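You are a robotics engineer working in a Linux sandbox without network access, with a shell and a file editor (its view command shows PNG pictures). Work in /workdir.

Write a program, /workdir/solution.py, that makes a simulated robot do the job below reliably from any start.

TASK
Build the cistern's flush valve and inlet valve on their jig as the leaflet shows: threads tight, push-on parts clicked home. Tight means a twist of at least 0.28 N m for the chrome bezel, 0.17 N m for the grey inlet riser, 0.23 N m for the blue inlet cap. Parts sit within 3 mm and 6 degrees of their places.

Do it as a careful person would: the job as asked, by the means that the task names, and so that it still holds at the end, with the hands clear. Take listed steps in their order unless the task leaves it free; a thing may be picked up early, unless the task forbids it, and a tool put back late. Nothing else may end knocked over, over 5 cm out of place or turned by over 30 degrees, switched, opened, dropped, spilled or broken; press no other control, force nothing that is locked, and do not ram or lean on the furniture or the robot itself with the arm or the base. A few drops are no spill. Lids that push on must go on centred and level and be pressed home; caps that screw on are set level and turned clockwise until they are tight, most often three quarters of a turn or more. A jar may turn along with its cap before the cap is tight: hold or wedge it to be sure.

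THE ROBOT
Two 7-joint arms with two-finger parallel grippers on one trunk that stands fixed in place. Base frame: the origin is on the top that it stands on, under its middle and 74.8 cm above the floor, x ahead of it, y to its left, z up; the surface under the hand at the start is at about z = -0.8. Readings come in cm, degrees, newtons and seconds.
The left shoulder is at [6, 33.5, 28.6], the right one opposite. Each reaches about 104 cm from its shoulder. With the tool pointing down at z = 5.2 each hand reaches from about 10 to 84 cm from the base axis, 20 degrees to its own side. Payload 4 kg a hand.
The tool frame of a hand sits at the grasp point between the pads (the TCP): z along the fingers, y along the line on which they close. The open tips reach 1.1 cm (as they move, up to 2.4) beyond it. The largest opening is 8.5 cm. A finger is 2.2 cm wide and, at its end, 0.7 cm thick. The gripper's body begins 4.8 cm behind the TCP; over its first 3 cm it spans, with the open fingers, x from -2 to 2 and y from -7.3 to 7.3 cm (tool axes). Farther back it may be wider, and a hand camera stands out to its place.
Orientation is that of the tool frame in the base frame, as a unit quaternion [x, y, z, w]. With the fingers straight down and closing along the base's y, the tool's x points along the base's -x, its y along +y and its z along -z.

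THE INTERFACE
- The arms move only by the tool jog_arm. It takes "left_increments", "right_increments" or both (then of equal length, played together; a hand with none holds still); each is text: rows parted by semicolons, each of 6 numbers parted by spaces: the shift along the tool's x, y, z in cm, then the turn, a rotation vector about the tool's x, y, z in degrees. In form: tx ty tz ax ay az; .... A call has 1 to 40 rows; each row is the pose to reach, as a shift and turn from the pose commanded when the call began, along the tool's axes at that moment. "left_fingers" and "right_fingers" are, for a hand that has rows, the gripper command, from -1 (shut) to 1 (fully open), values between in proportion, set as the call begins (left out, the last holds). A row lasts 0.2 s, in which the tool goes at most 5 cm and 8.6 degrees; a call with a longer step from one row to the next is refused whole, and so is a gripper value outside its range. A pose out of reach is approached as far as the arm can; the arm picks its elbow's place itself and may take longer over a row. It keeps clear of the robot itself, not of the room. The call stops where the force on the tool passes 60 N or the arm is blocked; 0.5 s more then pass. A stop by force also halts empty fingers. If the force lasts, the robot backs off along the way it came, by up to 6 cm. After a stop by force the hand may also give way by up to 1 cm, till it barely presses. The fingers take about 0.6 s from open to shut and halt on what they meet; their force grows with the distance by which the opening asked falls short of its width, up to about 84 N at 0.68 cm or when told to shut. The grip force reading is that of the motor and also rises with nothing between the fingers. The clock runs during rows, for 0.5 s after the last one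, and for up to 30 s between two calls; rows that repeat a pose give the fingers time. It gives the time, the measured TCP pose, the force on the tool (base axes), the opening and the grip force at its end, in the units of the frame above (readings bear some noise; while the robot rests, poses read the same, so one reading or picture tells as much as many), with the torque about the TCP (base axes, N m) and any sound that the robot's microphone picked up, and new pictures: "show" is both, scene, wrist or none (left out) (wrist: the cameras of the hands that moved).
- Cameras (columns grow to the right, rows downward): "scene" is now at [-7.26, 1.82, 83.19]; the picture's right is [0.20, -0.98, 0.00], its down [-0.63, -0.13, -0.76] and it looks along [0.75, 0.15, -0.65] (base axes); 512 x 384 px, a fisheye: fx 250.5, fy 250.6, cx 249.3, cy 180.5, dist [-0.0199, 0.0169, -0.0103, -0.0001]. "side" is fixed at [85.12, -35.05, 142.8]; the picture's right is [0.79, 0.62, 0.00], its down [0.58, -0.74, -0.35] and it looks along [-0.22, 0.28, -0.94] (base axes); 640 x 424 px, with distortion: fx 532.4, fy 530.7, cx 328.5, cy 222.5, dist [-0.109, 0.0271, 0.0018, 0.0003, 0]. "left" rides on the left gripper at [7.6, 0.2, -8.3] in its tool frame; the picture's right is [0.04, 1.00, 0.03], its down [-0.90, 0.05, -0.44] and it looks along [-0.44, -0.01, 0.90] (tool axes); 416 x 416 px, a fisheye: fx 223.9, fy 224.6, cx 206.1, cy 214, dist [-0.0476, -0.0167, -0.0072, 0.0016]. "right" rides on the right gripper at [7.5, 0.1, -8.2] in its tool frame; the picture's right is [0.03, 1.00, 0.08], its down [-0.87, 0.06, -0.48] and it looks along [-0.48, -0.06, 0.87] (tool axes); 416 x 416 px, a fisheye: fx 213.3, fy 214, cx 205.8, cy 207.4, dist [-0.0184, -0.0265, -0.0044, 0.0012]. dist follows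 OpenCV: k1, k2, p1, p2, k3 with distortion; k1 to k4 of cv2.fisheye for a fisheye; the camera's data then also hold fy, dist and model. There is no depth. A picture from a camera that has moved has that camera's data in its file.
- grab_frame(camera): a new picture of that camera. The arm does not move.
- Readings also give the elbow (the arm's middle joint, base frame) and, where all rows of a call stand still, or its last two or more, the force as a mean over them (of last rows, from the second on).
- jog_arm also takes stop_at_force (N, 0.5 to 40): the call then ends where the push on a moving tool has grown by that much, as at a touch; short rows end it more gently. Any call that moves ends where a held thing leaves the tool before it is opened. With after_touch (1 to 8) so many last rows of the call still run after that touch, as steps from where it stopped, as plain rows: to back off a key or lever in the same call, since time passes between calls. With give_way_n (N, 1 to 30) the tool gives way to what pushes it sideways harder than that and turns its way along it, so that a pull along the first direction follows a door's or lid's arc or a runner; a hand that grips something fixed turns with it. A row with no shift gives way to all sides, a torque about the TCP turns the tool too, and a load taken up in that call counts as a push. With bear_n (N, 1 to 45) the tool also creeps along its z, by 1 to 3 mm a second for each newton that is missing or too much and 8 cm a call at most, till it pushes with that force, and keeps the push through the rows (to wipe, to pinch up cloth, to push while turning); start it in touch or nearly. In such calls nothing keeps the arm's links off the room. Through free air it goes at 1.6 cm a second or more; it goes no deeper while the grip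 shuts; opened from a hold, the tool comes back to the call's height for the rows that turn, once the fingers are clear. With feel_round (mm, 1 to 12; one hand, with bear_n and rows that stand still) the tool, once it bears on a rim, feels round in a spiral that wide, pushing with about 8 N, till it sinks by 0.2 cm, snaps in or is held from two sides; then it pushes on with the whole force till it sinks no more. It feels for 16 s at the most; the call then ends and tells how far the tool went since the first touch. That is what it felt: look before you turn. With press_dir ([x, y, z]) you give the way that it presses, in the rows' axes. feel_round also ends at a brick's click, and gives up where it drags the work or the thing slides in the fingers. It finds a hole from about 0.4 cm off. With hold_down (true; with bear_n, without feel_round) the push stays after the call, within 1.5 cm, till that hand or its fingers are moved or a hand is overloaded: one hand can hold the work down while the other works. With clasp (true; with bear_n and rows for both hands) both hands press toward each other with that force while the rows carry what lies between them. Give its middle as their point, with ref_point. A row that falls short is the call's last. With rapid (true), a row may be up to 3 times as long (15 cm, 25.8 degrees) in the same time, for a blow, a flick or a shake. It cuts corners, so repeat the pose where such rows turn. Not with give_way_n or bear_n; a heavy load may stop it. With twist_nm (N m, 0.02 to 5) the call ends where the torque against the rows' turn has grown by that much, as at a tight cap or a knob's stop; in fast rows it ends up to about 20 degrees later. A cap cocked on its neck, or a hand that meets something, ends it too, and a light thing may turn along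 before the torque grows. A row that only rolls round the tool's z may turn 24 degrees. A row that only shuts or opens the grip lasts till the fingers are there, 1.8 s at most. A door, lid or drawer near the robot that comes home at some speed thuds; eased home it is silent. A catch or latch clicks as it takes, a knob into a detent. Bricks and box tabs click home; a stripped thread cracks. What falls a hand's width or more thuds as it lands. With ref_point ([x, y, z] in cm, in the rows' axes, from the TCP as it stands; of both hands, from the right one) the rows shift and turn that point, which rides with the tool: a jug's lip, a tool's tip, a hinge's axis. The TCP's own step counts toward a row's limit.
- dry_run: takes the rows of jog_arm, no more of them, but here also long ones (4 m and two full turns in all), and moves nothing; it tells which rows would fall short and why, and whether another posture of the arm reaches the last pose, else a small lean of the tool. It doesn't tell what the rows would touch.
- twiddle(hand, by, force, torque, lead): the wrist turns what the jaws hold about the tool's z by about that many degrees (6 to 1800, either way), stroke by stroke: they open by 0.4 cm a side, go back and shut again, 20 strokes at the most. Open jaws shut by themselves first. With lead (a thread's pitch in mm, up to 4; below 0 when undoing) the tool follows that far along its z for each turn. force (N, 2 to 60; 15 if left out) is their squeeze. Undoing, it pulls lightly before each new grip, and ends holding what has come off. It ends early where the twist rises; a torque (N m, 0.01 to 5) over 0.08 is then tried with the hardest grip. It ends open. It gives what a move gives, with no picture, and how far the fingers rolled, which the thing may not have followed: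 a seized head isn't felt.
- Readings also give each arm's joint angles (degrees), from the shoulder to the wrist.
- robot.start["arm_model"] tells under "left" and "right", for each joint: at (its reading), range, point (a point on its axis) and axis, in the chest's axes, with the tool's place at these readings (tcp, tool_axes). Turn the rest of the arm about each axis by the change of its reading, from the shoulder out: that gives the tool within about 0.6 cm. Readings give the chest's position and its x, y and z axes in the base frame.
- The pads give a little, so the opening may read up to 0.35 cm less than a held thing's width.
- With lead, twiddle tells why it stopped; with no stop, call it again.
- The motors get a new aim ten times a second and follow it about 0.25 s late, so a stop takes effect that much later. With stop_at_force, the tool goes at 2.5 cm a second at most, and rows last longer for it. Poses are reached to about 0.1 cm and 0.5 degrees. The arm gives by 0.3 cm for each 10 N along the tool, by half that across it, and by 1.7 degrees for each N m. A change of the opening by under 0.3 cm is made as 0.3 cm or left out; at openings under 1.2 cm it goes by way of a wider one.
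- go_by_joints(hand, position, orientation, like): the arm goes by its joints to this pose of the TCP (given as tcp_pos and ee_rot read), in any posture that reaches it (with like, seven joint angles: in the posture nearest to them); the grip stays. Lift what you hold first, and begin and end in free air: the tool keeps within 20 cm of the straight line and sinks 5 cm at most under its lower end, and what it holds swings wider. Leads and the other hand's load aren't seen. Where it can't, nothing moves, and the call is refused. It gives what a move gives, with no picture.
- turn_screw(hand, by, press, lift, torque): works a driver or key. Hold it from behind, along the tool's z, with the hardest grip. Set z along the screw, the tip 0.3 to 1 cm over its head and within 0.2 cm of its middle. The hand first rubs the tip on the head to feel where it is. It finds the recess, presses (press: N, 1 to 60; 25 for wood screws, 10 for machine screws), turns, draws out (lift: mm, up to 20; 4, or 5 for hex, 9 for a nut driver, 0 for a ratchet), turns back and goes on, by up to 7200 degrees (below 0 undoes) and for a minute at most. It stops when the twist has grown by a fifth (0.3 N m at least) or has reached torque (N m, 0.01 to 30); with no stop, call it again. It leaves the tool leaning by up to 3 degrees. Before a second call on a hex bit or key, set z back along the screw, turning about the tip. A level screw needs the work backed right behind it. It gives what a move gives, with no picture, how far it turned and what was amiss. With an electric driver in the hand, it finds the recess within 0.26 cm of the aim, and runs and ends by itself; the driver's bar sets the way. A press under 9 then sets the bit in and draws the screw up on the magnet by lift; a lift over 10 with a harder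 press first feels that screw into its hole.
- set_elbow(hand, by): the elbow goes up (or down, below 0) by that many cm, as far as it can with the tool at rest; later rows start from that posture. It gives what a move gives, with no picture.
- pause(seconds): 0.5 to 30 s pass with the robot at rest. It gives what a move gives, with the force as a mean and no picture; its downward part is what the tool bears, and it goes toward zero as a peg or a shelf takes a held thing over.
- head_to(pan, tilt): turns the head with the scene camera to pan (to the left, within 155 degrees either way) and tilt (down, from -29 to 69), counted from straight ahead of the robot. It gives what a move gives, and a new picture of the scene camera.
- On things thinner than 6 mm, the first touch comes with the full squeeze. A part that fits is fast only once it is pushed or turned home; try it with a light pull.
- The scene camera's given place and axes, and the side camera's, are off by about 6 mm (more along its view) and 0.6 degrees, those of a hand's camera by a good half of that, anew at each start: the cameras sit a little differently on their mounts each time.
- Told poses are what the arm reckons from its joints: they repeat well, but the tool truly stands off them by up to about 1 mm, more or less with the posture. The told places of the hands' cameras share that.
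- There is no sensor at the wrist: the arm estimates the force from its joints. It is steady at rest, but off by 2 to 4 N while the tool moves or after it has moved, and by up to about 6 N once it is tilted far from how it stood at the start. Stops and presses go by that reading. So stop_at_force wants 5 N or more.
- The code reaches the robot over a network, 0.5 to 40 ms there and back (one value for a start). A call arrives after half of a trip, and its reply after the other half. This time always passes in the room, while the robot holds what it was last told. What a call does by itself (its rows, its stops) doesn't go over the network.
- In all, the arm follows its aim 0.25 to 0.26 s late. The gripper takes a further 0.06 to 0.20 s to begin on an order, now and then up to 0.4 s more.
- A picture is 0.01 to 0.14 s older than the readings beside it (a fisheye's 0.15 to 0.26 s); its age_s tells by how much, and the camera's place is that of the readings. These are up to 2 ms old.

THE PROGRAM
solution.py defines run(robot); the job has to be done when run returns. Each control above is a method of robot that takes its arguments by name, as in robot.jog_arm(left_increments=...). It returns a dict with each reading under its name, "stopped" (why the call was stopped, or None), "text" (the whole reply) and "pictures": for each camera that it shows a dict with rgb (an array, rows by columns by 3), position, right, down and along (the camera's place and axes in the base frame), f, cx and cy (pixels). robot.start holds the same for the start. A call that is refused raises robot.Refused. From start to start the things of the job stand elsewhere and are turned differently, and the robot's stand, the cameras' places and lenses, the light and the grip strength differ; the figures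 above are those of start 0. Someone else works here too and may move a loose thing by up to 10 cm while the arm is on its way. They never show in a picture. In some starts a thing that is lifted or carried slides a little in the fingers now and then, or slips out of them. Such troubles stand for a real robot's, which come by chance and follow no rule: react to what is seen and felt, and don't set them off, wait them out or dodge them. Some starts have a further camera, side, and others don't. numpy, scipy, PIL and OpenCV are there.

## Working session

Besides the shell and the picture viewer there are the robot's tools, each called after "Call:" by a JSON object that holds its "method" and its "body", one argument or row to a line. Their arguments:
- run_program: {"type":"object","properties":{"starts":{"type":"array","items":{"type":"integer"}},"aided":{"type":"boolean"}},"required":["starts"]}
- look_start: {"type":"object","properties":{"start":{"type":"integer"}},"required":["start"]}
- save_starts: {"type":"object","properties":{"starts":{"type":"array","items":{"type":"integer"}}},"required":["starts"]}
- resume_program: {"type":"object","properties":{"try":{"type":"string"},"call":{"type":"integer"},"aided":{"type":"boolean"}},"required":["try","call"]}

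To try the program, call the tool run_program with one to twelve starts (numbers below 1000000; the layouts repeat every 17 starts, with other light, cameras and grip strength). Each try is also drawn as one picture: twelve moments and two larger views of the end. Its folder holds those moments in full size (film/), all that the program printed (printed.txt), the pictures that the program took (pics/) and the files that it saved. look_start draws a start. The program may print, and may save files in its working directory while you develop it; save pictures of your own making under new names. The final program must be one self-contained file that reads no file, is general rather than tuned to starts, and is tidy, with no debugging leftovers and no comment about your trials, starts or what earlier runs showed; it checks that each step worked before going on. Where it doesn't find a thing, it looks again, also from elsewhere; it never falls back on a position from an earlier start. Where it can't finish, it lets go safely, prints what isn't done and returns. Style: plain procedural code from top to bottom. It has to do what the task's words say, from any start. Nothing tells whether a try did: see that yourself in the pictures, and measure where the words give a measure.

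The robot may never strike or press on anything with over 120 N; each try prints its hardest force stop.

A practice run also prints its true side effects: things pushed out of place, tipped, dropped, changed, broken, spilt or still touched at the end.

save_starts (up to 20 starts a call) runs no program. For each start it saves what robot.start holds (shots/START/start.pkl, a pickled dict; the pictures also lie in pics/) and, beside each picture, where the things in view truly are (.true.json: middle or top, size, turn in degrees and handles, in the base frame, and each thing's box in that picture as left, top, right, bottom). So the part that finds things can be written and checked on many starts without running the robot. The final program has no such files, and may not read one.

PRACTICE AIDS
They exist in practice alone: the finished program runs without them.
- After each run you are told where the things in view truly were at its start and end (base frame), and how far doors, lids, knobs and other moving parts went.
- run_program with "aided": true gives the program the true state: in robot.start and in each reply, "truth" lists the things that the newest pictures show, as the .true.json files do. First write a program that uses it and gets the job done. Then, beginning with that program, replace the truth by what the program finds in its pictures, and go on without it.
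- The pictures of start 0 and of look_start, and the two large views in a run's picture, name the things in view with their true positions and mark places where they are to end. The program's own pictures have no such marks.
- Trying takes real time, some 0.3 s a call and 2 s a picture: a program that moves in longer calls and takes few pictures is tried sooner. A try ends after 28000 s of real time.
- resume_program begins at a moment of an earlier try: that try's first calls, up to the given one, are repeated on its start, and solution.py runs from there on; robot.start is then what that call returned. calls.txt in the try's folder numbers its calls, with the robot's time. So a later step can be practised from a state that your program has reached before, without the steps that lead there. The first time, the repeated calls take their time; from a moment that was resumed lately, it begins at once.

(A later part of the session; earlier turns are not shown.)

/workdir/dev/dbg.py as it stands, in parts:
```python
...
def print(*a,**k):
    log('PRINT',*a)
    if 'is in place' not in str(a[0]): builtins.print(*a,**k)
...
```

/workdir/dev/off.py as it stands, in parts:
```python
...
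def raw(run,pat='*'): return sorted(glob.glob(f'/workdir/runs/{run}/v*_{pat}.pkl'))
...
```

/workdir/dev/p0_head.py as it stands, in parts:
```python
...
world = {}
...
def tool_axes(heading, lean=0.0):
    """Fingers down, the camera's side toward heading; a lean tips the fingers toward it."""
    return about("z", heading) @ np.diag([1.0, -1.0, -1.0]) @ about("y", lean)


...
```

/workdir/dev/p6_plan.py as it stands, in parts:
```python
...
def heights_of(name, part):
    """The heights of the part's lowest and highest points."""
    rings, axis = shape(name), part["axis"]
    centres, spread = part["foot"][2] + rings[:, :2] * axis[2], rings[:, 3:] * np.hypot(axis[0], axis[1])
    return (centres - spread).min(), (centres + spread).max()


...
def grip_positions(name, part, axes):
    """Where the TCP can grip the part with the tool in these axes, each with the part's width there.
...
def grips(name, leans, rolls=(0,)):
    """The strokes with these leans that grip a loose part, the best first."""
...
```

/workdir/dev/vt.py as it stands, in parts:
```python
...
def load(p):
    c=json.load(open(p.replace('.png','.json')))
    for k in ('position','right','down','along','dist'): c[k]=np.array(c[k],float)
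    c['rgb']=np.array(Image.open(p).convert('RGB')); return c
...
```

```bash
cd /workdir/dev && cat p1_arm.py p2_motion.py; cat dbg.py t_why.py ctx.sh mk.sh ed.py
```

```text
# ---------------------------------------------------------------- the arms' kinematics

def measure_arm(hand):
    """Link lengths, side offsets and joint senses, from the arm model turned back to zero."""
    start = world["robot"].start
    model = start["arm_model"][hand]
    turn, shift, points, axes = np.eye(3), np.array(start["chest position"], float), [], []
    for at, point, axis in zip(model["at"], np.array(model["point"]), np.array(model["axis"])):
        points.append(turn @ point + shift)
        axes.append(turn @ axis)
        turn = turn @ turned(-at * unit(axis))
        shift = points[-1] - turn @ point
    tcp = turn @ model["tcp"] + shift
    return {"shoulder": np.array([points[0][0], points[0][1], points[1][2]]),
            "upper": np.array([0.0, points[2][1] - points[0][1], points[3][2] - points[1][2]]),
            "fore": np.array([0.0, points[4][1] - points[2][1], points[5][2] - points[3][2]]),
            "hand": tcp[2] - points[5][2],
            "sense": np.sign(np.sum(axes, axis=1)),
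            "tool": np.round(turn @ np.array(model["tool_axes"]).T),
            "range": np.array(model["range"])}


def forward(hand, joints):
    """Elbow, wrist, TCP and tool axes for rows of joint angles."""
    arm = world["arms"][hand]
    q = (np.atleast_2d(joints) * arm["sense"]).T
    turn = about("z", q[0]) @ about("y", q[1])
    elbow = arm["shoulder"] + turn @ arm["upper"]
    turn = turn @ about("z", q[2]) @ about("y", q[3])
    wrist = elbow + turn @ arm["fore"]
    turn = turn @ about("z", q[4]) @ about("y", q[5]) @ about("z", q[6]) @ arm["tool"]
    return elbow, wrist, wrist + arm["hand"] * turn[:, :, 2], turn


def inverse(hand, position, axes, like=np.zeros(7)):
    """Joint angles that give this pose with room to move, the elbow up and the arm rolled like this. Or None."""
    arm = world["arms"][hand]
    upper, fore = arm["upper"], arm["fore"]
    swivel, usual_roll = (like * arm["sense"])[[2, 4]]
    d = position - arm["hand"] * axes[:, 2] - arm["shoulder"]
    a = 2 * upper[2] * fore[2]
    b = 2 * upper[1] * fore[2] * np.sin(np.radians(swivel))
    c = d @ d - upper @ upper - fore @ fore - 2 * upper[1] * fore[1] * np.cos(np.radians(swivel))
    if abs(c) >= np.hypot(a, b):
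        return None
    bend = np.degrees(np.arctan2(b, a) + np.arccos(c / np.hypot(a, b)))
    elbow = about("z", swivel) @ about("y", bend)
    v = upper + elbow @ fore
    out = np.hypot(d[0], d[1])
    if out < abs(v[1]) + 6.0:
        return None
    pan = bearing(d) - np.degrees(np.arcsin(v[1] / out))
    lift = np.degrees(np.arctan2(np.sqrt(out ** 2 - v[1] ** 2), d[2]) - np.arctan2(v[0], v[2]))
    m = (about("z", pan) @ about("y", lift) @ elbow).T @ axes @ arm["tool"].T
    roll = bearing(m[:, 2])
    pitch = np.degrees(np.arccos(np.clip(m[2, 2], -1, 1)))
    spin = bearing([-m[2, 0], m[2, 1]])
    if abs(roll - usual_roll) > 110:
        roll, pitch, spin = wrap(roll + 180), -pitch, wrap(spin + 180)
    q = np.array([wrap(pan), lift, swivel, bend, roll, pitch, spin]) * arm["sense"]
    spare = np.array([[50, 50], [10, 10], [10, 10], [16, 4], [10, 10], [6, 6], [12, 12]])
    if np.any(q < arm["range"][:, 0] + spare[:, 0]) or np.any(q > arm["range"][:, 1] - spare[:, 1]):
        return None
    return q


# ---------------------------------------------------------------- keeping clear of things

def hand_balls(width):
    """Balls (x, y, z, radius) in the tool frame that stand for fingers, gripper and cameras."""
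    half, tip = width / 2, tip_reach(width)
    balls = [(8.3, 0, -10, 2.3), (5.3, 0, -11.5, 1.3), (-4.2, 0, -10, 2.6), (0, 0, -6.8, 2.0),
             (0, 0, -11.5, 3.9), (0, 0, -17, 4.7), (0, 0, -22, 4.7), (0, 0, -27, 4.9), (6.2, 0, -16, 2.5)]
    for s in (-1, 1):
        balls += [(x, s * (half + 0.37), tip - 0.37, 0.37) for x in (-0.75, -0.25, 0.25, 0.75)]
        balls += [(x, s * (half + 0.55), tip - back, 0.6) for x in (-0.55, 0.55) for back in (1.1, 1.9, 2.7)]
        balls += [(0, s * (half + 0.8), tip - 3.6, 1.1), (0, s * (half + 1.4), tip - 5.2, 1.7),
                  (0, s * (half / 2 + 3.4), -5.5, 1.9), (0, s * 5.5, -7.5, 2.0),
                  (0, s * 2.2, -6.8, 2.0), (6.2, s * 3.0, -16, 2.5)]
    return np.array(balls, float)


def part_balls(name, foot, axis):
    """Small balls all over a part's skin."""
    points = [radius * level(angle) + z * UP for low, high, _, radius in shape(name)
              for z in np.linspace(low, high, int((high - low) / 2.5) + 2) for angle in range(0, 360, 45)]
    return np.c_[foot + np.array(points) @ swing(UP, axis).T, np.full(len(points), 0.2)]


def placed(balls, position, axes):
    """Tool-frame balls in the base frame, for one pose or a stack of poses."""
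    centres = balls[:, :3] @ np.swapaxes(axes, -1, -2) + np.asarray(position)[..., None, :]
    radii = np.broadcast_to(balls[:, 3:], centres.shape[:-1] + (1,))
    return np.concatenate([centres, radii], axis=-1).reshape(-1, 4)


def limb_balls(hand, joints):
    elbow, wrist, _, _ = forward(hand, joints)
    shoulder = world["arms"][hand]["shoulder"]
    centres = np.vstack([elbow + s * (end - elbow) for end in (shoulder, wrist) for s in np.linspace(0, 1, 6)])
    return np.c_[centres, np.full(len(centres), 5.8)]


def block(centre, axes, half):
    return np.array(centre, float), axes, np.array(half, float), False


def drum(start, end, radius):
    start, end = np.array(start, float), np.array(end, float)
    half = np.array([radius, radius, np.linalg.norm(end - start) / 2])
    return (start + end) / 2, swing(UP, unit(end - start)), half, True


def part_solids(name, foot, axis, margin=0.0):
    return [drum(foot + low * axis, foot + high * axis, radius + margin) for low, high, _, radius in shape(name)]


def parked(hand):
    """The posture in which an arm stands up over its own base, clear of the other arm and of the walls."""
    return np.array([-15.0 if hand == "left" else 15.0, 0, 0, 45, 0, 105, 0]) * world["arms"][hand]["sense"]


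def obstacles(hand, ignore=(), mate_joints=None):
    """All that this hand has to keep clear of, but for the bench top. The other arm counts as parked."""
    solids = [drum([0, 0, -2], [0, 0, 17], 6.5), drum([-4, 0, 10], [-24, 0, 85], 6.0)]
    solids += world["fixtures"]
    for name, part in world["parts"].items():
        if name not in ignore:
            solids += part_solids(name, part["foot"], part["axis"], 0.15)
    mate = other(hand)
    shoulder = world["arms"][mate]["shoulder"]
    elbow, wrist, tcp, _ = forward(mate, parked(mate) if mate_joints is None else mate_joints)
    solids += [drum(shoulder * [1, 1, 0] - UP, shoulder, 6.0), drum(shoulder, elbow[0], 6.5),
               drum(elbow[0], wrist[0], 7.0), drum(wrist[0], tcp[0], 9.0),
               block(shoulder * [1, 1, 0], np.eye(3), [5.5, 5.5, 1.0])]
    return solids


def gaps(balls, solids):
    """The distance of each ball from each solid, a row for each solid."""
    rows = []
    for centre, axes, half, is_round in solids:
        local = np.abs((balls[:, :3] - centre) @ axes)
        if is_round:
            local[:, 0], local[:, 1] = np.hypot(local[:, 0], local[:, 1]), 0.0
        over = local - half
        rows.append(np.linalg.norm(np.maximum(over, 0), axis=1) + np.minimum(over.max(axis=1), 0))
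    return np.array(rows) - balls[:, 3]


def over_bench(balls):
    return (balls[:, 2] - balls[:, 3]).min() - world["bench"]


def arm_gaps(hand, joints, solids):
    """How near arm, hand and load come in these postures to each of the solids, and to the bench."""
    _, _, tcp, axes = forward(hand, joints)
    own = hand_balls(opening(hand))
    load = world["held"].get(hand)
    if load:
        own = np.vstack([own, part_balls(load["name"], load["foot"], load["axis"])])
    balls = np.vstack([placed(own, tcp, axes), limb_balls(hand, joints)])
    return np.r_[gaps(balls, solids).min(axis=1), over_bench(balls)]


# ---------------------------------------------------------------- moving

def note(reply):
    """Keeps the readings of a reply and counts the catches heard; a part that has left the hand is trouble."""
    world["now"], heard = reply, str(reply.get("heard"))
    world["clicks"] += heard.count("snap") - heard.count("pop")
    for load in world["held"].values():
        if "left the tool" in (reply["stopped"] or ""):
            load["lost"] = True
            raise Trouble("the %s slipped out of the fingers" % load["name"])
    return reply


def pose_of(hand):
    now = world["now"]
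    return np.array(now[hand + "_tcp_pos"], float), Rotation.from_quat(now[hand + "_ee_rot"]).as_matrix()


def joints_of(hand):
    return np.array(world["now"][hand + "_joint angles"], float)


def force_on(hand):
    return np.array(world["now"][hand + "_contact_force"], float)


def twist_on(hand):
    return world["now"][hand + "_ft_torque"][2]


def opening(hand):
    return world["now"][hand + "_width"]


def grip_force(hand):
    return world["now"][hand + "_gripper_force"]


def wait(seconds=0.5):
    return note(world["robot"].pause(seconds=seconds))


def aim_of(hand):
    """The pose last commanded, from which rows count. The tool stands a little off it, anew after each move."""
    return world["aims"].get(hand) or pose_of(hand)


def play(hand, rows, width=None, **options):
    """Plays rows of shifts and turns that are given in base axes."""
    (position, axes), rows = aim_of(hand), np.asarray(rows, float)
    steps = np.c_[rows[:, :3] @ axes, rows[:, 3:] @ axes]
    options[hand + "_increments"] = "; ".join(" ".join("%.4f" % v for v in step) for step in steps)
    if width is not None:
        options[hand + "_fingers"] = float(np.clip(width / 4.25 - 1, -1, 1))
    try:
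        reply = world["robot"].jog_arm(**options)
    except world["robot"].Refused as refusal:
        raise Trouble("a move was refused: %s" % refusal)
    as_told = not reply["stopped"] and "bear_n" not in options
    world["aims"][hand] = (position + rows[-1, :3], turned(rows[-1, 3:]) @ axes) if as_told else None
    return note(reply)


def shift(hand, by, turn=(0, 0, 0), step=3.0, hold=0, **options):
    """A straight move, in rows of at most step cm, with so many still rows at its end.

    Empty fingers that come off what they pressed on are stopped as if they had lost it, and go on.
    """
    count = int(np.clip(np.ceil(max(np.linalg.norm(by) / step, np.linalg.norm(turn) / 6.0)), 1, 40 - hold))
    share = np.r_[np.arange(1, count + 1) / count, np.ones(hold)]
    here, facing = aim_of(hand)
    reply = play(hand, np.outer(share, np.r_[by, turn]), **options)
    if "left the tool" in (reply["stopped"] or ""):
        reply = glide(hand, here + by, turned(turn) @ facing, step=step, hold=hold, **options)
    return reply


def glide(hand, position, axes=None, **options):
    """A straight move to a pose."""
    here, facing = aim_of(hand)
    turn = np.zeros(3) if axes is None else turn_of(axes @ facing.T)
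    return shift(hand, position - here, turn, **options)


def set_fingers(hand, width):
    return play(hand, np.zeros((2, 6)), width=width)


def trace(hand, goal):
    """Leads the tool by rows along the way that it takes on the straight line in joint space."""
    start = joints_of(hand)
    _, _, spots, frames = forward(hand, np.linspace(start, goal, int(np.abs(goal - start).sum() / 4) + 2)[1:])
    for first in range(0, len(spots), 40):
        here, facing = aim_of(hand)
        reply = play(hand, np.c_[spots[first:first + 40] - here, turn_of(frames[first:first + 40] @ facing.T)], rapid=True)
        if reply["stopped"]:
            break
    return reply


def go_joints(hand, goal):
    """Goes along the straight line in joint space, in pieces."""
    start = joints_of(hand)
    pieces = int((np.abs(goal - start) / [50, 50, 50, 50, 50, 50, 140]).max()) + 1
    for joints in np.linspace(start, goal, pieces + 1)[1:]:
        _, _, tcp, axes = forward(hand, joints)
        try:
            reply = world["robot"].go_by_joints(hand=hand, position=tcp[0].tolist(), like=joints.tolist(),
                                                orientation=Rotation.from_matrix(axes[0]).as_quat().tolist())
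            world["aims"][hand] = None if reply["stopped"] else (tcp[0], axes[0])
        except world["robot"].Refused:
            reply = trace(hand, joints)
        if note(reply)["stopped"]:
            raise Trouble("the arm was stopped on its way: %s" % reply["stopped"])


def raised(hand, joints, height):
    """The posture that holds the tool as it is, but at least this high; drawn in if need be."""
    _, _, tcp, axes = forward(hand, joints)
    if tcp[0, 2] >= height:
        return joints
    inward = unit((world["arms"][hand]["shoulder"] - tcp[0]) * [1, 1, 0])
    for draw in (0, 3, 6, 10, 15, 20):
        posture = inverse(hand, np.r_[tcp[0, :2], height] + draw * inward, axes[0], joints)
        if posture is not None:
            return posture
    return None


def ways_between(hand, start, goal):
    """Lists of postures from start to goal: higher and higher, then also by way of the open middle."""
    ways = [[start, raised(hand, start, height), raised(hand, goal, height), goal]
            for height in (-10, 12, 18, 24, 30, 36, 42, 50)]
    side = np.sign(world["arms"][hand]["shoulder"][1])
    middles = [inverse(hand, np.array([x, side * y, z]), tool_axes(0)) for x, y, z in ((42, 0, 40), (32, 8, 28))]
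    return ways + [way[:2] + [np.r_[middle[:6], (start[6] + goal[6]) / 2]] + way[2:]
                   for middle in middles if middle is not None for way in ways]


def lack_of_room(hand, way, solids, wanted):
    """By how much the way comes nearer to the solids than wanted; without bound if it is not safe."""
    if any(stop is None for stop in way):
        return np.inf
    samples = np.vstack([np.linspace(a, b, int(np.abs(b - a).max() / 2.0) + 2) for a, b in zip(way, way[1:])])
    room = arm_gaps(hand, samples, solids)
    return (wanted - room).max() if np.all(room >= np.minimum(wanted, 0.6)) else np.inf


def sidestep(hand, joints, solids, wanted):
    """The posture a little aside and above from which the way up is clearest."""
    _, _, tcp, axes = forward(hand, joints)
    steps = [inverse(hand, tcp[0] + far * (level(way) + 0.7 * UP), axes[0], joints)
             for far in (2, 5) for way in range(0, 360, 45)]
    steps = [joints] + [step for step in steps if step is not None]
    return min(steps, key=lambda step: lack_of_room(hand, [joints, step, raised(hand, step, 30)], solids, wanted))


def route(hand, goal):
    """Takes the arm to a posture by the first way that stays well clear of everything known, or else the clearest."""
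    start = joints_of(hand)
    solids = obstacles(hand, mate_joints=joints_of(other(hand)))
    wanted = np.minimum(2.5, arm_gaps(hand, [start, goal], solids) - 0.25)
    least_lack, best_way = np.inf, None
    for aside in (False, True):
        ends = [sidestep(hand, end, solids, wanted) if aside else end for end in (start, goal)]
        for way in ways_between(hand, *ends):
            lack = lack_of_room(hand, [start] + way + [goal], solids, wanted)
            if lack < least_lack:
                least_lack, best_way = lack, [start] + way + [goal]
            if lack <= 0:
                break
        if best_way:
            break
    else:
        raise Trouble("there is no clear way for the %s arm" % hand)
    for a, b in zip(best_way, best_way[1:]):
        if np.abs(b - a).max() > 0.2:
            go_joints(hand, b)


def park(hand):
    if np.abs(joints_of(hand) - parked(hand)).max() > 12:
        route(hand, parked(hand))


def posture_for(hand, position, axes):
    joints = inverse(hand, position, axes)
    if joints is None:
        raise Trouble("the %s hand does not reach %s" % (hand, np.round(position, 1)))
    return joints


def travel(hand, position, axes):
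    """Takes the hand to a pose in free air, which is kept as the one to draw back to."""
    world["retreat"], world["posture"] = None, posture_for(hand, position, axes)
    park(other(hand))
    route(hand, world["posture"])
    world["retreat"] = (hand, position[2])


import pickle, sys, time
N=[0]
def look(h, tag=None):
    tag = tag or sys._getframe(1).f_code.co_name.replace('_','')+'-'+str(world.get('handled',''))
    wait()
    r = world['robot'].grab_frame(camera=h)
    c = dict(r['pictures'][h]); c['hand'] = h; c['tag'] = tag; c['truth'] = r.get('truth')
    c['read'] = {k: v for k, v in world['now'].items() if k not in ('pictures', 'text', 'truth')}
    c['world'] = {k: v for k, v in world.items() if k not in ('robot', 'now', 'views')}
    pickle.dump(c, open('v%03d_%s.pkl' % (N[0], tag), 'wb')); N[0] += 1
    v=make_view(h,c); v['truth']={t['name']:t for t in (c['truth'] or [])}
    return v
snap=look
FULL={'gasket':'black base gasket','seat':'grey valve seat','seal':'red flush seal','tube':'white overflow tube','float':'blue float','tower':'white valve tower','bezel':'chrome bezel','ring':'teal ring button','button':'green centre button','riser':'grey inlet riser','cup':'black float cup','filter':'yellow inlet filter','diaphragm':'orange diaphragm','cap':'blue inlet cap'}
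np.set_printoptions(precision=2,suppress=True,linewidth=170)
def tail(r): return [l for l in r['text'].split('\n') if not l.startswith(('left','right','chest','head ','clock'))]
LOG=open('log.txt','w',buffering=1)
def log(*a): builtins.print(*a,file=LOG)
LIMIT=[3200]
_note=note
def note(r):
    world['now']=r
    fr=[]; f=sys._getframe(1)
    while f and len(fr)<5:
        fr.append(f.f_code.co_name); 
        if 'hand' in f.f_locals and len(fr)<4: world['lasthand']=f.f_locals['hand']
        f=f.f_back
    h=world.get('lasthand','left'); p,R=pose_of(h); L=world['held'].get(h)
    s=''
    if L and 'put_in' in fr+[f.f_code.co_name if f else '']: s='d%s'%np.round(p+R@L['foot']-home_of(L['name'])['foot'],2)
    log('   %s t%.0f %s'%('<'.join(n for n in fr if n not in('play','shift','run','<module>','w'))[:26],r['clock'],h[0]),p,s,'F',force_on(h),'Tz%.2f'%r[h+'_ft_torque'][2],'w',opening(h),r[h+'_gripper_force'],'e%s'%np.round((p-aim_of(h)[0])*100).astype(int),'STOP' if 'as much as was asked' in (r['stopped'] or '') else (r['stopped'] or '').split('hand): ')[-1][:110],('HEARD '+str(r['heard'])) if r.get('heard') else '')
    if r['clock']>LIMIT[0]: raise RuntimeError('dev time limit')
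    if r.get('heard'): world.setdefault('sounds',[]).append(r['heard'])
    return _note(r)
def tr(v,name,part=None):
    t=v['truth'].get(FULL[name])
    if t: log('  TRUTH',name,t['centre'],'tilt',t.get('tilt'),'yaw',t.get('yaw'),t.get('foot_top_z',t.get('top_z')),'h%.2f'%((t['centre'][2]-length(name)/2-world['bench'])/world['scale']), ('err %s'%(part['foot']+part['axis']*length(name)/2-t['centre'])) if part else '')
_sight=sight
def sight(name,views):
    e=world['parts'][name]; p=_sight(name,views); log(' sight',name,p['foot']-e['foot'],p['axis'],'score %.2f'%p['score']); tr(views[0],name,p); return p
_sight_load=sight_load
def sight_load(hand,view,**k):
    L=world['held'][hand]; f,a=L['foot'].copy(),L['axis'].copy(); s=_sight_load(hand,view,**k)
    log(' load',L['name'],L['foot'],'moved',L['foot']-f,(L['axis']-a)*57,'score %.2f'%s); tr(view,L['name'],held_part(hand)); return s
import builtins
def print(*a,**k):
    log('PRINT',*a)
    if 'is in place' not in str(a[0]): builtins.print(*a,**k)
_sight_home=sight_home
def sight_home(name,view,screens):
    h=_sight_home(name,view,screens); log(' home',name,h['foot']-home_of(name)['foot'],'score %.2f'%h['score']); return h
_at_home=at_home
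def at_home(name,views,above):
    h=_at_home(name,views,above); log(' at_home',name,*([h['foot']-home_of(name)['foot'],h['axis']*57,'score %.2f'%h['score']] if h else ['NO'])); views and tr(views[0],name,h); return h
_fasten=fasten
def fasten(name):
    _fasten(name); h=world['lasthand']
    log('DONE',name,world.get('sounds'),'t%.0f'%world['now']['clock']); world['sounds']=[]
# t_why.py run name [idx]
exec(open('/workdir/dev/off.py').read())
run,name=sys.argv[1:3]
c=pickle.load(open(raw(run)[int(sys.argv[3]) if len(sys.argv)>3 else -1],'rb')); world.update(c['world']); world['now']=dict(c['read']); world['held']={}; world['shunned']=[]
world['room']=NO_ROOM; p=world['parts'][name]; print(name,p,'mid',p['foot']+p['axis']*length(name)/2,'jig-frame',to_body(world['jig'],middle_of(name,p)),'scale %.3f'%world['scale'])
G=grips(name,(0, 15, 25, 35, 45, 55, 65, -15, -25, -35, -45), (0, -15, 15, -30, 30)); print(len(G),'grips')
for g in G[:6]: print(g['hand'],g['position'],g['axes'][:,2],g['load']['axis'],'%.2f'%g['score'])
print('spots',free_spots(name)); print(bool(plan_direct(name)),bool(plan_transfer(name)),parts_on(name))
# ctx.sh run pattern before after [k]
n=$(grep -n "$2" /workdir/runs/$1/log.txt | sed -n "${5:-1}p" | cut -d: -f1)
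sed -n "$((n-$3)),$((n+$4))p" /workdir/runs/$1/log.txt | sed 's/<fasten<fas[a-z]*//; s/<fasten//g; s/<build_in[<a-z]*//; s/<<genexpr>//; s/  */ /g; s/\[ /[/g; s/ \]/]/g' | cut -c1-140
cd /workdir/dev; cat p[0-9]*.py "$@" > ../solution.py; python3 -m py_compile ../solution.py && echo built $(wc -l < ../solution.py)
def sub(f,a,b,n=1):
    s=open(f).read(); assert s.count(a)>=1,(f,a[:60]); assert n!=1 or s.count(a)==1,('many',f,a[:60]); open(f,'w').write(s.replace(a,b))
def fn(f,name,new):
    import re
    s=open(f).read(); m=re.search(r'^def %s\(.*?(?=^\S|\Z)'%name,s[:],re.S|re.M); i=s.index('def %s('%name) if s.startswith('def %s('%name) else s.index('\ndef %s('%name)+1
    m=re.search(r'^\S',s[i+1:].split('\n',1)[1],re.M); j=len(s) if not m else i+1+len(s[i+1:].split('\n',1)[0])+1+m.start()
    open(f,'w').write(s[:i]+(new.strip('\n')+'\n\n\n' if new else '')+s[j:])
```

```bash
cd /workdir/dev && export OMP_NUM_THREADS=1 OPENBLAS_NUM_THREADS=1; cat off.py; python3 t_why.py 033_start187 button 60; ls ../runs/033_start187 | head -80 | tr '\n' ' '
```

```text
# offline helpers
import sys,types,time,os; sys.path.insert(0,'/workdir/dev')
import vt, pickle, glob, json
from vt import tile, gam, truth0
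for _f in sorted(glob.glob('/workdir/dev/p[0-9]*.py')): exec(compile(open(_f).read(),_f,'exec'))
np.set_printoptions(precision=2,suppress=True,linewidth=170)
FULL={'gasket':'black base gasket','seat':'grey valve seat','seal':'red flush seal','tube':'white overflow tube','float':'blue float','tower':'white valve tower','bezel':'chrome bezel','ring':'teal ring button','button':'green centre button','riser':'grey inlet riser','cup':'black float cup','filter':'yellow inlet filter','diaphragm':'orange diaphragm','cap':'blue inlet cap'}
SC=np.array([1.005,0.966,1.03,1.026,1.03,1.012,1.035,0.986,0.987,0.984,0.965,1.035,0.973,0.979,1.017,1.021,0.992])/1.0355
def reset():
    world.clear()
    world['robot']=types.SimpleNamespace(start=pickle.load(open('/workdir/shots/1/start.pkl','rb')))
    world['arms']={h:measure_arm(h) for h in HANDS}
    world.update(now=world['robot'].start,shunned=[],room=ROOM,aims={},held={},parts={},fixtures=[],bench=-0.4,scale=0.966,mounts={h:np.zeros(6) for h in HANDS})
reset()
def mk(c):
    if isinstance(c,str): f=c; c=pickle.load(open(f,'rb')); c['file']=f
    world['now']=c['read']; v=make_view(c['hand'],c); v['rgb']=c['rgb']; v['tag']=c['tag']; v['truth']=c.get('truth'); v['raw']=c; return v
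def raw(run,pat='*'): return sorted(glob.glob(f'/workdir/runs/{run}/v*_{pat}.pkl'))
def overlay(v,items,size=300,half=None,screens=(),g=0.65):
    px=[seen_edges(v,b,p,screens,2.0)[1] for b,p in items]; P=np.vstack(px)
    if not len(P): P=project(v,items[0][1][0][None]); P=np.clip(P,0,416)
    c=(P.max(0)+P.min(0))/2; half=half or (P.max(0)-P.min(0)).max()/2*1.15+6
    k=size/2/half; M=np.array([[k,0,size/2-k*c[0]],[0,k,size/2-k*c[1]]])
    m=gam(cv2.warpAffine(v['rgb'],M,(size,size),flags=cv2.INTER_CUBIC),g).copy()
    for q,col in zip(px,[(255,0,255),(0,255,0),(0,255,255),(255,255,0)]*9):
        for u in q@M[:,:2].T+M[:,2]: cv2.circle(m,(int(round(u[0])),int(round(u[1]))),1,col,-1)
    return m
def label(m,s):
    cv2.putText(m,s,(2,12),0,0.42,(0,0,0),3); cv2.putText(m,s,(2,12),0,0.42,(255,255,0),1); return m
def circle_stats(items,body,xy=False,screens=()):
    """items: (view, pose); prints per circle the best change of radius and height"""
    circles=sorted({(x,y,z,r) for x,y,lo,hi,i,o in body['rings'] for z in (lo,hi) for r in (i,o) if r>0})
    rows={c:[] for c in circles}; sides={(x,y,lo,hi,o):[] for x,y,lo,hi,i,o in body['rings']}
    for v,pose in items:
        P,px,nr=seen_edges(v,body,pose,screens,2.0)
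        if not len(P): continue
        miss,tr=nearest_edges(v,px,nr,2.5)
        pull=np.stack([((project(v,P+0.01*e)-px)*nr).sum(1)/0.01 for e in np.eye(3)],1)@pose[1]*pose[2]
        L=to_body(pose,P)
        for c in circles:
            d=L[:,:2]-c[:2]; k=(abs(np.hypot(*d.T)-c[3])<1e-4)&(abs(L[:,2]-c[2])<1e-4)
            rows[c].append(np.c_[(pull[k,:2]*unit(d[k])).sum(1),pull[k,2],pull[k,:2],miss[k],tr[k]])
        for c in sides:
            d=L[:,:2]-c[:2]; k=(abs(np.hypot(*d.T)-c[4])<1e-4)&(L[:,2]>c[2]+1e-3)&(L[:,2]<c[3]-1e-3)
            sides[c].append(miss[k]/(pull[k,:2]*unit(d[k])).sum(1))
    for c in circles:
        A=np.vstack(rows[c]); n=4 if xy else 2
        if len(A)<15: continue
        x=np.zeros(n)
        for w in (1.5,1,.7,.7,.7):
            W=A[:,5]/(1+((A[:,4]-A[:,:n]@x)/w)**2)**2; x=np.linalg.solve((A[:,:n].T*W)@A[:,:n]+np.eye(n)*30,(A[:,:n].T*W)@A[:,4])
        print('  z%.2f r%.2f:'%(c[2],c[3]),np.round(x,2),'t%.1f'%W.mean(),end=';')
    print('  sides',[(c[4],round(float(np.median(np.concatenate(s))),2)) for c,s in sides.items() if len(np.concatenate(s))])
SURV={int(d.split('start')[1]):os.path.basename(d) for d in glob.glob('/workdir/runs/00[67]_start*')}
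SURV=dict(sorted(SURV.items()))
def true_part(t,name):
    L=length(name); c=np.array(t['centre']); tilt=t.get('tilt',0) or 0
    ax=UP if tilt<5 else (-UP if tilt>170 else level(t['yaw']+90)*np.sin(np.radians(tilt))+UP*np.cos(np.radians(tilt)))
    return {'foot':c-ax*L/2,'axis':ax}
R10={i:'010_start%d'%i for i in (0,1,2,4,5,7,8,10,13,14,15,16)}
def load10(i):
    reset(); world.update(pickle.load(open(f'/workdir/dev/w{i}.pkl','rb')))
    V=[mk(f) for f in raw(R10[i])]; T=truth0(i)
    for v in V:
        for t in v['truth']: T[t['name']]=t
    return V,T
def true_bench(T):
    z=[]
    for n in ('seat','float','cup','bezel','ring','cap','diaphragm'):
        t=T[FULL[n]]; z+=[t['foot_top_z'][0],t['foot_top_z'][1]-length(n),t['centre'][2]-length(n)/2]
    return np.mean(z)
def load_survey(run):
    reset(); fs=raw(run); sv=[f for f in fs if f.endswith('-.pkl')]
    c=pickle.load(open(fs[len(sv)],'rb')); world.update(c['world']); found=dict(world['parts']); world['parts']={}; world['held']={}
    V=[mk(f) for f in sv]; T={}
    for v in V:
        for t in v['truth'] or []: T[t['name']]=t
    return V,T,found
button {'foot': array([60.27, 12.9 ,  3.99]), 'axis': array([ 0.,  0., -1.]), 'score': np.float64(0.5934272656323186)} mid [60.27 12.9   1.56] jig-frame [3.   7.08 1.52] scale 0.972
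118 grips
left [60.27 12.9   1.74] [ 0.  0. -1.] [0. 0. 1.] 4.80
left [60.27 13.32  1.94] [-0.   -0.26 -0.97] [0.26 0.   0.97] 4.73
left [60.27 13.32  1.94] [-0.   -0.26 -0.97] [-0.26 -0.    0.97] 4.73
left [60.27 12.9   1.74] [ 0.  0. -1.] [0. 0. 1.] 4.69
left [60.19 13.32  1.94] [ 0.04 -0.25 -0.97] [-0.26 -0.    0.97] 4.66
left [60.19 13.32  1.94] [ 0.04 -0.25 -0.97] [0.26 0.   0.97] 4.65
spots [array([ 26.  , -10.  ,   0.13]), array([31.  , 25.  ,  0.13]), array([47.  , 16.  ,  0.13])]
False False []
calls.txt film film.png log.txt pics printed.txt solution.py v000_overview-.pkl v001_overview-.pkl v002_overview-.pkl v003_overview-.pkl v004_overview-.pkl v005_overview-.pkl v006_overview-.pkl v007_overview-.pkl v008_closeups-.pkl v009_closeups-.pkl v010_closeups-.pkl v011_closeups-.pkl v012_closeups-.pkl v013_closeups-.pkl v014_closeups-.pkl v015_closeups-.pkl v016_closeups-.pkl v017_closeups-.pkl v018_pick-gasket.pkl v019_pick-gasket.pkl v020_putin-gasket.pkl v021_putin-gasket.pkl v022_pick-seat.pkl v023_pick-seat.pkl v024_putin-seat.pkl v025_putin-seat.pkl v026_goover-seat.pkl v027_pick-seal.pkl v028_pick-seal.pkl v029_putin-seal.pkl v030_putin-seal.pkl v031_pick-tube.pkl v032_pick-tube.pkl v033_putin-tube.pkl v034_putin-tube.pkl v035_pick-float.pkl v036_pick-float.pkl v037_putin-float.pkl v038_putin-float.pkl v039_pick-tower.pkl v040_pick-tower.pkl v041_setdown-tower.pkl v042_pick-tower.pkl v043_pick-tower.pkl v044_putin-tower.pkl v045_putin-tower.pkl v046_goover-tower.pkl v047_pick-bezel.pkl v048_pick-bezel.pkl v049_setdown-bezel.pkl v050_pick-bezel.pkl v051_pick-bezel.pkl v052_putin-bezel.pkl v053_putin-bezel.pkl v054_goover-bezel.pkl v055_fasten-bezel.pkl v056_pick-ring.pkl v057_pick-ring.pkl v058_putin-ring.pkl v059_putin-ring.pkl v060_goover-ring.pkl v061_closeups-button.pkl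 v062_closeups-button.pkl v063_closeups-button.pkl v064_closeups-button.pkl v065_closeups-button.pkl v066_closeups-button.pkl v067_closeups-button.pkl v068_closeups-button.pkl v069_closeups-button.pkl v070_closeups-button.pkl v071_closeups-button.pkl v072_closeups-button.pkl 
```

```bash
cd /workdir/dev && grep -n "PRINT\|TRUTH diaphragm\|TRUTH filter\|load diaphragm\|home diaphragm" ../runs/033_start197/log.txt | tail -40 | cut -c1-200
```

```text
1370: load diaphragm [0.01 0.   2.47] moved [-0.04  0.   -0.  ] [ 0. -0.  0.] score 0.13
1371:  TRUTH diaphragm [21.8, 12.1, 2.7] tilt 2 yaw -84.0 [2.3, 3.2] h2.82 err [-0.2  -0.56 -2.65]
1372:PRINT At the diaphragm: the fingers do not hold the diaphragm.
1389: at_home diaphragm NO
1390:  TRUTH diaphragm [21.8, 12.1, 2.7] tilt 2 yaw -84.0 [2.3, 3.2] h2.82 
1395:  TRUTH diaphragm [21.8, 12.1, 2.7] tilt 2 yaw -84.0 [2.3, 3.2] h2.82 err [ 0.22 -1.6  -2.63]
1396:PRINT At the diaphragm: the diaphragm lies otherwise than it seemed.
1413: at_home diaphragm NO
1414:  TRUTH diaphragm [21.8, 12.1, 2.7] tilt 2 yaw -84.0 [2.3, 3.2] h2.82 
1420:  TRUTH diaphragm [21.8, 12.1, 2.7] tilt 2 yaw -84.0 [2.3, 3.2] h2.82 err [-0.39 -0.37 -2.62]
1428: load diaphragm [0.01 0.02 2.47] moved [0.02 0.02 0.  ] [ 0. -0.  0.] score 0.08
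1429:  TRUTH diaphragm [21.8, 12.1, 2.7] tilt 2 yaw -83.0 [2.3, 3.2] h2.82 err [-0.33 -0.39 -2.64]
1430:PRINT At the diaphragm: the fingers do not hold the diaphragm.
1449: at_home diaphragm NO
1450:  TRUTH diaphragm [21.8, 12.1, 2.7] tilt 2 yaw -83.0 [2.3, 3.2] h2.82 
1455:  TRUTH diaphragm [21.8, 12.1, 2.7] tilt 2 yaw -83.0 [2.3, 3.2] h2.82 err [ 0.23 -0.46 -2.63]
1463: load diaphragm [ 0.02 -0.02  2.44] moved [ 0.04 -0.02  0.  ] [ 0.  0. -0.] score 0.11
1464:  TRUTH diaphragm [21.7, 12.0, 2.7] tilt 2 yaw -83.0 [2.3, 3.2] h2.82 err [ 0.27 -0.35 -2.64]
1465:PRINT At the diaphragm: the fingers do not hold the diaphragm.
1485: at_home diaphragm NO
1486:  TRUTH diaphragm [21.7, 12.0, 2.7] tilt 1 yaw -83.0 [2.3, 3.2] h2.82 
1492:  TRUTH diaphragm [21.7, 12.0, 2.7] tilt 1 yaw -83.0 [2.3, 3.2] h2.82 err [-0.45  0.02 -2.63]
1500: load diaphragm [0.02 0.02 2.43] moved [0.02 0.02 0.  ] [0. 0. 0.] score 0.07
1501:  TRUTH diaphragm [21.7, 12.1, 2.7] tilt 1 yaw -83.0 [2.3, 3.2] h2.82 err [-0.43 -0.09 -2.63]
1502:PRINT At the diaphragm: the fingers do not hold the diaphragm.
1520: at_home diaphragm NO
1521:  TRUTH diaphragm [21.7, 12.1, 2.7] tilt 1 yaw -83.0 [2.3, 3.2] h2.82 
1564: at_home diaphragm NO
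1565:  TRUTH diaphragm [21.7, 12.1, 2.7] tilt 1 yaw -83.0 [2.3, 3.2] h2.82 
1570:  TRUTH diaphragm [21.7, 12.1, 2.7] tilt 1 yaw -83.0 [2.3, 3.2] h2.82 err [ 0.94 -0.25 -2.63]
1578: load diaphragm [0.07 0.   2.52] moved [0.03 0.   0.  ] [-0. -0.  0.] score 0.14
1579:  TRUTH diaphragm [21.7, 12.2, 2.7] tilt 1 yaw -83.0 [2.3, 3.2] h2.82 err [ 0.93 -0.31 -2.65]
1580:PRINT At the diaphragm: the fingers do not hold the diaphragm.
1600: at_home diaphragm NO
1601:  TRUTH diaphragm [21.7, 12.2, 2.7] tilt 1 yaw -83.0 [2.3, 3.2] h2.82 
1607:  TRUTH diaphragm [21.7, 12.2, 2.7] tilt 1 yaw -83.0 [2.3, 3.2] h2.82 err [-0.86  0.32 -2.63]
1615: load diaphragm [-0.04  0.01  2.48] moved [-0.03  0.01 -0.  ] [ 0. -0.  0.] score 0.13
1616:  TRUTH diaphragm [21.7, 12.2, 2.7] tilt 1 yaw -83.0 [2.3, 3.2] h2.82 err [-0.89  0.32 -2.64]
1617:PRINT At the diaphragm: the fingers do not hold the diaphragm.
1618:PRINT Stopped: no way was found to deal with the diaphragm. Not done: diaphragm, cap.
```

```bash
cd /workdir/dev && export OMP_NUM_THREADS=1 OPENBLAS_NUM_THREADS=1; cat > /tmp/a.py <<'E'
exec(open('/workdir/dev/off.py').read())
run,name='033_start187','button'
c=pickle.load(open(raw(run)[60],'rb')); world.update(c['world']); world['now']=dict(c['read']); world['held']={}; world['shunned']=[]
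G=grips(name,(0, 15, 25, 35, 45, 55, 65, -15, -25, -35, -45), (0, -15, 15, -30, 30))
from collections import Counter
print(Counter((g['hand'],tuple(np.round(g['load']['axis'],2))) for g in G))
p=world['parts'][name]; print(heights_of(name,p), world['bench'])
for lean in (0,15,25,35,45,55,65): print(lean, grip_positions(name,p,tool_axes(0,lean)))
E
python3 /tmp/a.py; sh ctx.sh 033_start197 "home diaphragm" 4 50
```

```text
Counter({('left', (np.float64(-0.42), np.float64(-0.0), np.float64(0.91))): 13, ('left', (np.float64(0.42), np.float64(0.0), np.float64(0.91))): 10, ('left', (np.float64(-0.57), np.float64(-0.0), np.float64(0.82))): 9, ('left', (np.float64(0.0), np.float64(0.0), np.float64(1.0))): 7, ('left', (np.float64(0.26), np.float64(0.0), np.float64(0.97))): 7, ('left', (np.float64(-0.26), np.float64(-0.0), np.float64(0.97))): 7, ('right', (np.float64(0.0), np.float64(0.0), np.float64(1.0))): 7, ('left', (np.float64(0.57), np.float64(0.0), np.float64(0.82))): 4, ('left', (np.float64(-0.71), np.float64(0.0), np.float64(0.71))): 3, ('right', (np.float64(0.57), np.float64(0.0), np.float64(0.82))): 2, ('right', (np.float64(-0.57), np.float64(-0.0), np.float64(0.82))): 2, ('right', (np.float64(-0.71), np.float64(0.0), np.float64(0.71))): 2, ('right', (np.float64(-0.26), np.float64(0.0), np.float64(0.97))): 1, ('right', (np.float64(0.42), np.float64(0.0), np.float64(0.91))): 1, ('right', (np.float64(-0.42), np.float64(-0.0), np.float64(0.91))): 1, ('right', (np.float64(0.71), np.float64(-0.0), np.float64(0.71))): 1, ('left', (np.float64(0.71), np.float64(-0.0), np.float64(0.71))): 1, ('right', (np.float64(-0.82), np.float64(0.0), np.float64(0.57))): 1})
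(np.float64(-0.8687192524807127), np.float64(3.991443633299199)) -0.8670410907548409
0 [(array([60.27, 12.9 ,  1.74]), np.float64(1.9440651543105725))]
15 [(array([59.84, 12.9 ,  1.94]), np.float64(1.9440651543105725))]
25 [(array([59.51, 12.9 ,  1.97]), np.float64(1.9440651543105725))]
35 [(array([59.39, 12.9 ,  1.93]), np.float64(1.9440651543105725))]
45 [(array([59.32, 12.9 ,  1.8 ]), np.float64(1.9440651543105725))]
55 [(array([59.28, 12.9 ,  1.6 ]), np.float64(1.9440651543105725))]
65 [(array([59.4 , 12.9 ,  1.33]), np.float64(1.9440651543105725))]
 go_joints<route<travel<put t1497 r [41.78 -3.37 19.75] d[0.01 -0. 2.55] F [-2.6 0.1 -1.8] Tz0.00 w 1.72 10.9 e[1 -1 -1] 
 wait<look<put_in t1498 r [41.75 -3.34 19.8] d[-0.02 0.03 2.6] F [-2.6 0.6 -1.9] Tz0.00 w 1.72 10.8 e[-2 2 4] 
 load diaphragm [-0.07 -0.01 2.44] moved [-0.05 -0.01 -0.] [0.01 -0. -0.] score 0.49
 TRUTH diaphragm [41.7, -3.4, 17.8] tilt 0 yaw -137.0 [17.4, 18.2] h19.02 err [-0.02 0.03 -0.07]
 home diaphragm [0.07 0.03 -0.] score 0.55
 glide<insert<put_in t1499 r [41.88 -3.35 18.15] d[0.07 0. 0.95] F [-2.2 1.3 0.8] Tz0.11 w 1.72 10.3 e[0 -3 -1] 
 glide<insert<put_in t1500 r [41.88 -3.34 18.18] d[0.07 0.01 0.98] F [-2.2 1.4 0.7] Tz0.11 w 1.72 11.1 e[5 1 2] 
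 creep<insert t1500 r [41.87 -3.34 18.08] d[0.06 0.01 0.88] F [-2.5 1.5 0.6] Tz0.11 w 1.72 11.2 e[4 1 7] 
 creep<insert t1501 r [41.87 -3.34 17.85] d[0.06 0.01 0.65] F [-3.1 1.6 0.6] Tz0.05 w 1.72 11.2 e[4 1 -1] 
 creep<insert t1502 r [41.88 -3.34 17.73] d[0.07 0.01 0.53] F [-3.1 1.6 0.4] Tz0.03 w 1.72 10.9 e[5 1 2] 
 creep<insert t1502 r [41.87 -3.34 17.62] d[0.06 0.01 0.42] F [-2.3 1.7 -0.3] Tz0.00 w 1.72 10.8 e[4 1 6] 
 creep<insert t1503 r [41.88 -3.34 17.54] d[0.07 0.02 0.34] F [-2.2 1.8 2.4] Tz0.00 w 1.72 11.1 e[5 1 13] 
 back_off<insert<put_in t1504 r [41.86 -3.34 17.82] d[0.05 0.01 0.62] F [-1.8 1.8 -0.7] Tz-0.11 w 1.72 11.2 e[3 1 3] 
 glide<insert<put_in t1505 r [41.73 -3.35 17.8] d[-0.08 0.01 0.6] F [-1.2 3.2 -0.4] Tz-0.08 w 1.72 10.8 e[0 6 -2] 
 creep<insert t1505 r [41.75 -3.42 17.64] d[-0.06 -0.07 0.44] F [-0.3 2.3 -0.5] Tz0.02 w 1.72 10.4 e[2 -1 -3] 
 creep<insert t1506 r [41.74 -3.39 17.54] d[-0.07 -0.04 0.34] F [0.7 1.7 -0.8] Tz0.05 w 1.72 11.0 e[1 2 2] 
 creep<insert t1507 r [41.75 -3.39 17.53] d[-0.06 -0.03 0.33] F [0.6 1.5 1.4] Tz0.06 w 1.72 10.9 e[2 2 16] 
 back_off<insert<put_in t1508 r [41.66 -3.44 17.72] d[-0.15 -0.09 0.52] F [0.1 1.4 -0.3] Tz-0.02 w 1.72 10.8 e[-7 -3 -6] 
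 glide<insert<put_in t1508 r [41.98 -3.31 17.76] d[0.17 0.04 0.56] F [0.6 0.7 -0.4] Tz0.03 w 1.72 10.5 e[4 -2 4] 
 creep<insert t1509 r [42. -3.27 17.68] d[0.19 0.09 0.48] F [-0.4 0.5 1.1] Tz0.04 w 1.72 11.1 e[6 2 11] 
 creep<insert t1510 r [42.01 -3.26 17.67] d[0.2 0.09 0.47] F [-0.9 0.3 4.] Tz0.03 w 1.72 10.3 e[7 3 25] 
 back_off<insert<put_in t1511 r [42. -3.29 17.98] d[0.19 0.06 0.78] F [-1.4 -0.5 -0.6] Tz-0.03 w 1.72 10.2 e[6 0 6] 
 glide<insert<put_in t1511 r [41.82 -3.4 18.] d[0.01 -0.04 0.8] F [-1.3 -0.2 -0.5] Tz-0.08 w 1.72 10.9 e[-1 7 2] 
 creep<insert t1512 r [41.84 -3.48 17.84] d[0.03 -0.13 0.64] F [-1.9 0. -0.1] Tz-0.05 w 1.72 10.8 e[1 -1 1] 
 creep<insert t1513 r [41.77 -3.44 17.68] d[-0.04 -0.09 0.48] F [-1.3 0.1 -0.5] Tz0.02 w 1.72 11.2 e[-6 3 0] 
 creep<insert t1514 r [41.82 -3.41 17.53] d[0.01 -0.06 0.33] F [-1.3 -0.2 0.3] Tz0.07 w 1.72 10.8 e[-1 6 0] 
 creep<insert t1514 r [41.84 -3.39 17.51] d[0.03 -0.03 0.31] F [-0.7 0.4 2.4] Tz0.07 w 1.72 10.5 e[1 8 13] 
 creep<insert t1515 r [41.85 -3.41 17.51] d[0.04 -0.05 0.31] F [-1.3 1.2 4.4] Tz0.07 w 1.72 9.9 e[2 6 25] 
 back_off<insert<put_in t1516 r [41.81 -3.44 17.72] d[-0. -0.09 0.52] F [-1.2 0.6 -0.7] Tz-0.04 w 1.72 10.9 e[-2 3 -4] 
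 glide<insert<put_in t1516 r [41.71 -3.34 17.73] d[-0.1 0.01 0.53] F [-0.3 -0.4 -0.8] Tz0.00 w 1.72 10.3 e[-2 -5 1] 
 creep<insert t1517 r [41.72 -3.33 17.62] d[-0.09 0.02 0.42] F [-0.8 -0.3 0.] Tz0.02 w 1.72 10.9 e[-1 -4 5] 
 creep<insert t1518 r [41.73 -3.33 17.54] d[-0.08 0.02 0.34] F [-1.4 0.1 0.7] Tz0.03 w 1.72 10.1 e[0 -4 12] 
 creep<insert t1519 r [41.77 -3.32 17.51] d[-0.04 0.04 0.31] F [-1. -0.2 3.3] Tz0.05 w 1.72 10.1 e[4 -3 24] 
 back_off<insert<put_in t1519 r [41.74 -3.32 17.81] d[-0.07 0.03 0.61] F [-0.9 0.2 -1.] Tz-0.08 w 1.72 10.3 e[1 -3 5] 
 glide<insert<put_in t1520 r [41.87 -3.4 17.82] d[0.06 -0.05 0.62] F [-1.2 0.8 -0.8] Tz-0.02 w 1.72 10.6 e[-7 1 1] 
 creep<insert t1521 r [41.89 -3.39 17.65] d[0.08 -0.04 0.45] F [-1.4 0.3 -0.6] Tz0.04 w 1.72 10.6 e[-5 2 -1] 
 creep<insert t1522 r [41.91 -3.38 17.51] d[0.1 -0.03 0.31] F [-1. -0.3 0.3] Tz0.07 w 1.72 10.9 e[-3 3 0] 
 creep<insert t1522 r [41.92 -3.37 17.5] d[0.11 -0.02 0.3] F [-1.8 -0.9 4.] Tz0.06 w 1.72 10.5 e[-2 4 14] 
 back_off<insert<put_in t1523 r [41.89 -3.39 17.7] d[0.08 -0.04 0.5] F [-1.3 0. -0.3] Tz0.01 w 1.72 11.1 e[-5 2 -5] 
 glide<insert<put_in t1524 r [41.87 -3.27 17.74] d[0.06 0.08 0.54] F [-1.8 -0.7 0.3] Tz0.01 w 1.72 10.7 e[4 -5 4] 
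 creep<insert t1525 r [41.91 -3.26 17.59] d[0.1 0.09 0.39] F [-1.2 -0.4 0.6] Tz0.05 w 1.72 10.0 e[8 -4 4] 
 creep<insert t1525 r [41.88 -3.28 17.51] d[0.07 0.07 0.31] F [-0.9 0.1 2.2] Tz0.09 w 1.72 10.4 e[5 -6 11] 
 creep<insert t1526 r [41.89 -3.29 17.5] d[0.08 0.06 0.3] F [-1.4 -0.4 4.8] Tz0.09 w 1.72 11.2 e[6 -7 24] 
 back_off<insert<put_in t1527 r [41.82 -3.28 17.75] d[0.01 0.07 0.55] F [0.3 0.2 0.8] Tz-0.02 w 1.72 10.0 e[-1 -6 0] 
 glide<insert<put_in t1528 r [41.78 -3.44 17.79] d[-0.03 -0.08 0.59] F [0.1 1.3 -0.1] Tz0.00 w 1.72 10.2 e[5 10 4] 
 creep<insert t1528 r [41.79 -3.43 17.59] d[-0.02 -0.08 0.39] F [0.2 1.3 0.1] Tz0.13 w 1.72 10.5 e[6 11 -1] 
 creep<insert t1529 r [41.79 -3.44 17.52] d[-0.02 -0.08 0.32] F [0.6 1. 1.] Tz0.06 w 1.72 10.5 e[6 10 7] 
 creep<insert t1530 r [41.8 -3.43 17.51] d[-0.01 -0.07 0.31] F [0.1 0.4 4.3] Tz0.06 w 1.72 10.6 e[7 11 21] 
 back_off<insert<put_in t1530 r [41.77 -3.45 17.78] d[-0.04 -0.1 0.58] F [-0.7 1.4 0.1] Tz-0.06 w 1.72 10.3 e[4 9 2] 
 glide<insert<put_in t1531 r [41.66 -3.39 17.77] d[-0.15 -0.03 0.57] F [0.4 0.7 0.7] Tz-0.07 w 1.72 9.9 e[4 -4 -1] 
 creep<insert t1532 r [41.64 -3.37 17.68] d[-0.17 -0.02 0.48] F [0.1 1. 0.9] Tz-0.01 w 1.72 10.3 e[2 -2 5] 
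 creep<insert t1533 r [41.66 -3.37 17.55] d[-0.15 -0.01 0.35] F [0.4 1.1 2.2] Tz0.06 w 1.72 10.6 e[4 -2 7] 
 creep<insert t1534 r [41.71 -3.34 17.5] d[-0.1 0.02 0.3] F [0.4 1.3 3.3] Tz0.05 w 1.72 11.0 e[9 1 17] 
 back_off<insert<put_in t1534 r [41.59 -3.4 17.76] d[-0.22 -0.05 0.56] F [-0.8 1.9 -0.1] Tz0.01 w 1.72 10.1 e[-3 -5 1] 
 glide<insert<put_in t1535 r [41.61 -3.4 17.79] d[-0.2 -0.05 0.59] F [-1.2 1.9 -0.1] Tz0.01 w 1.72 11.1 e[-1 7 3] 
```

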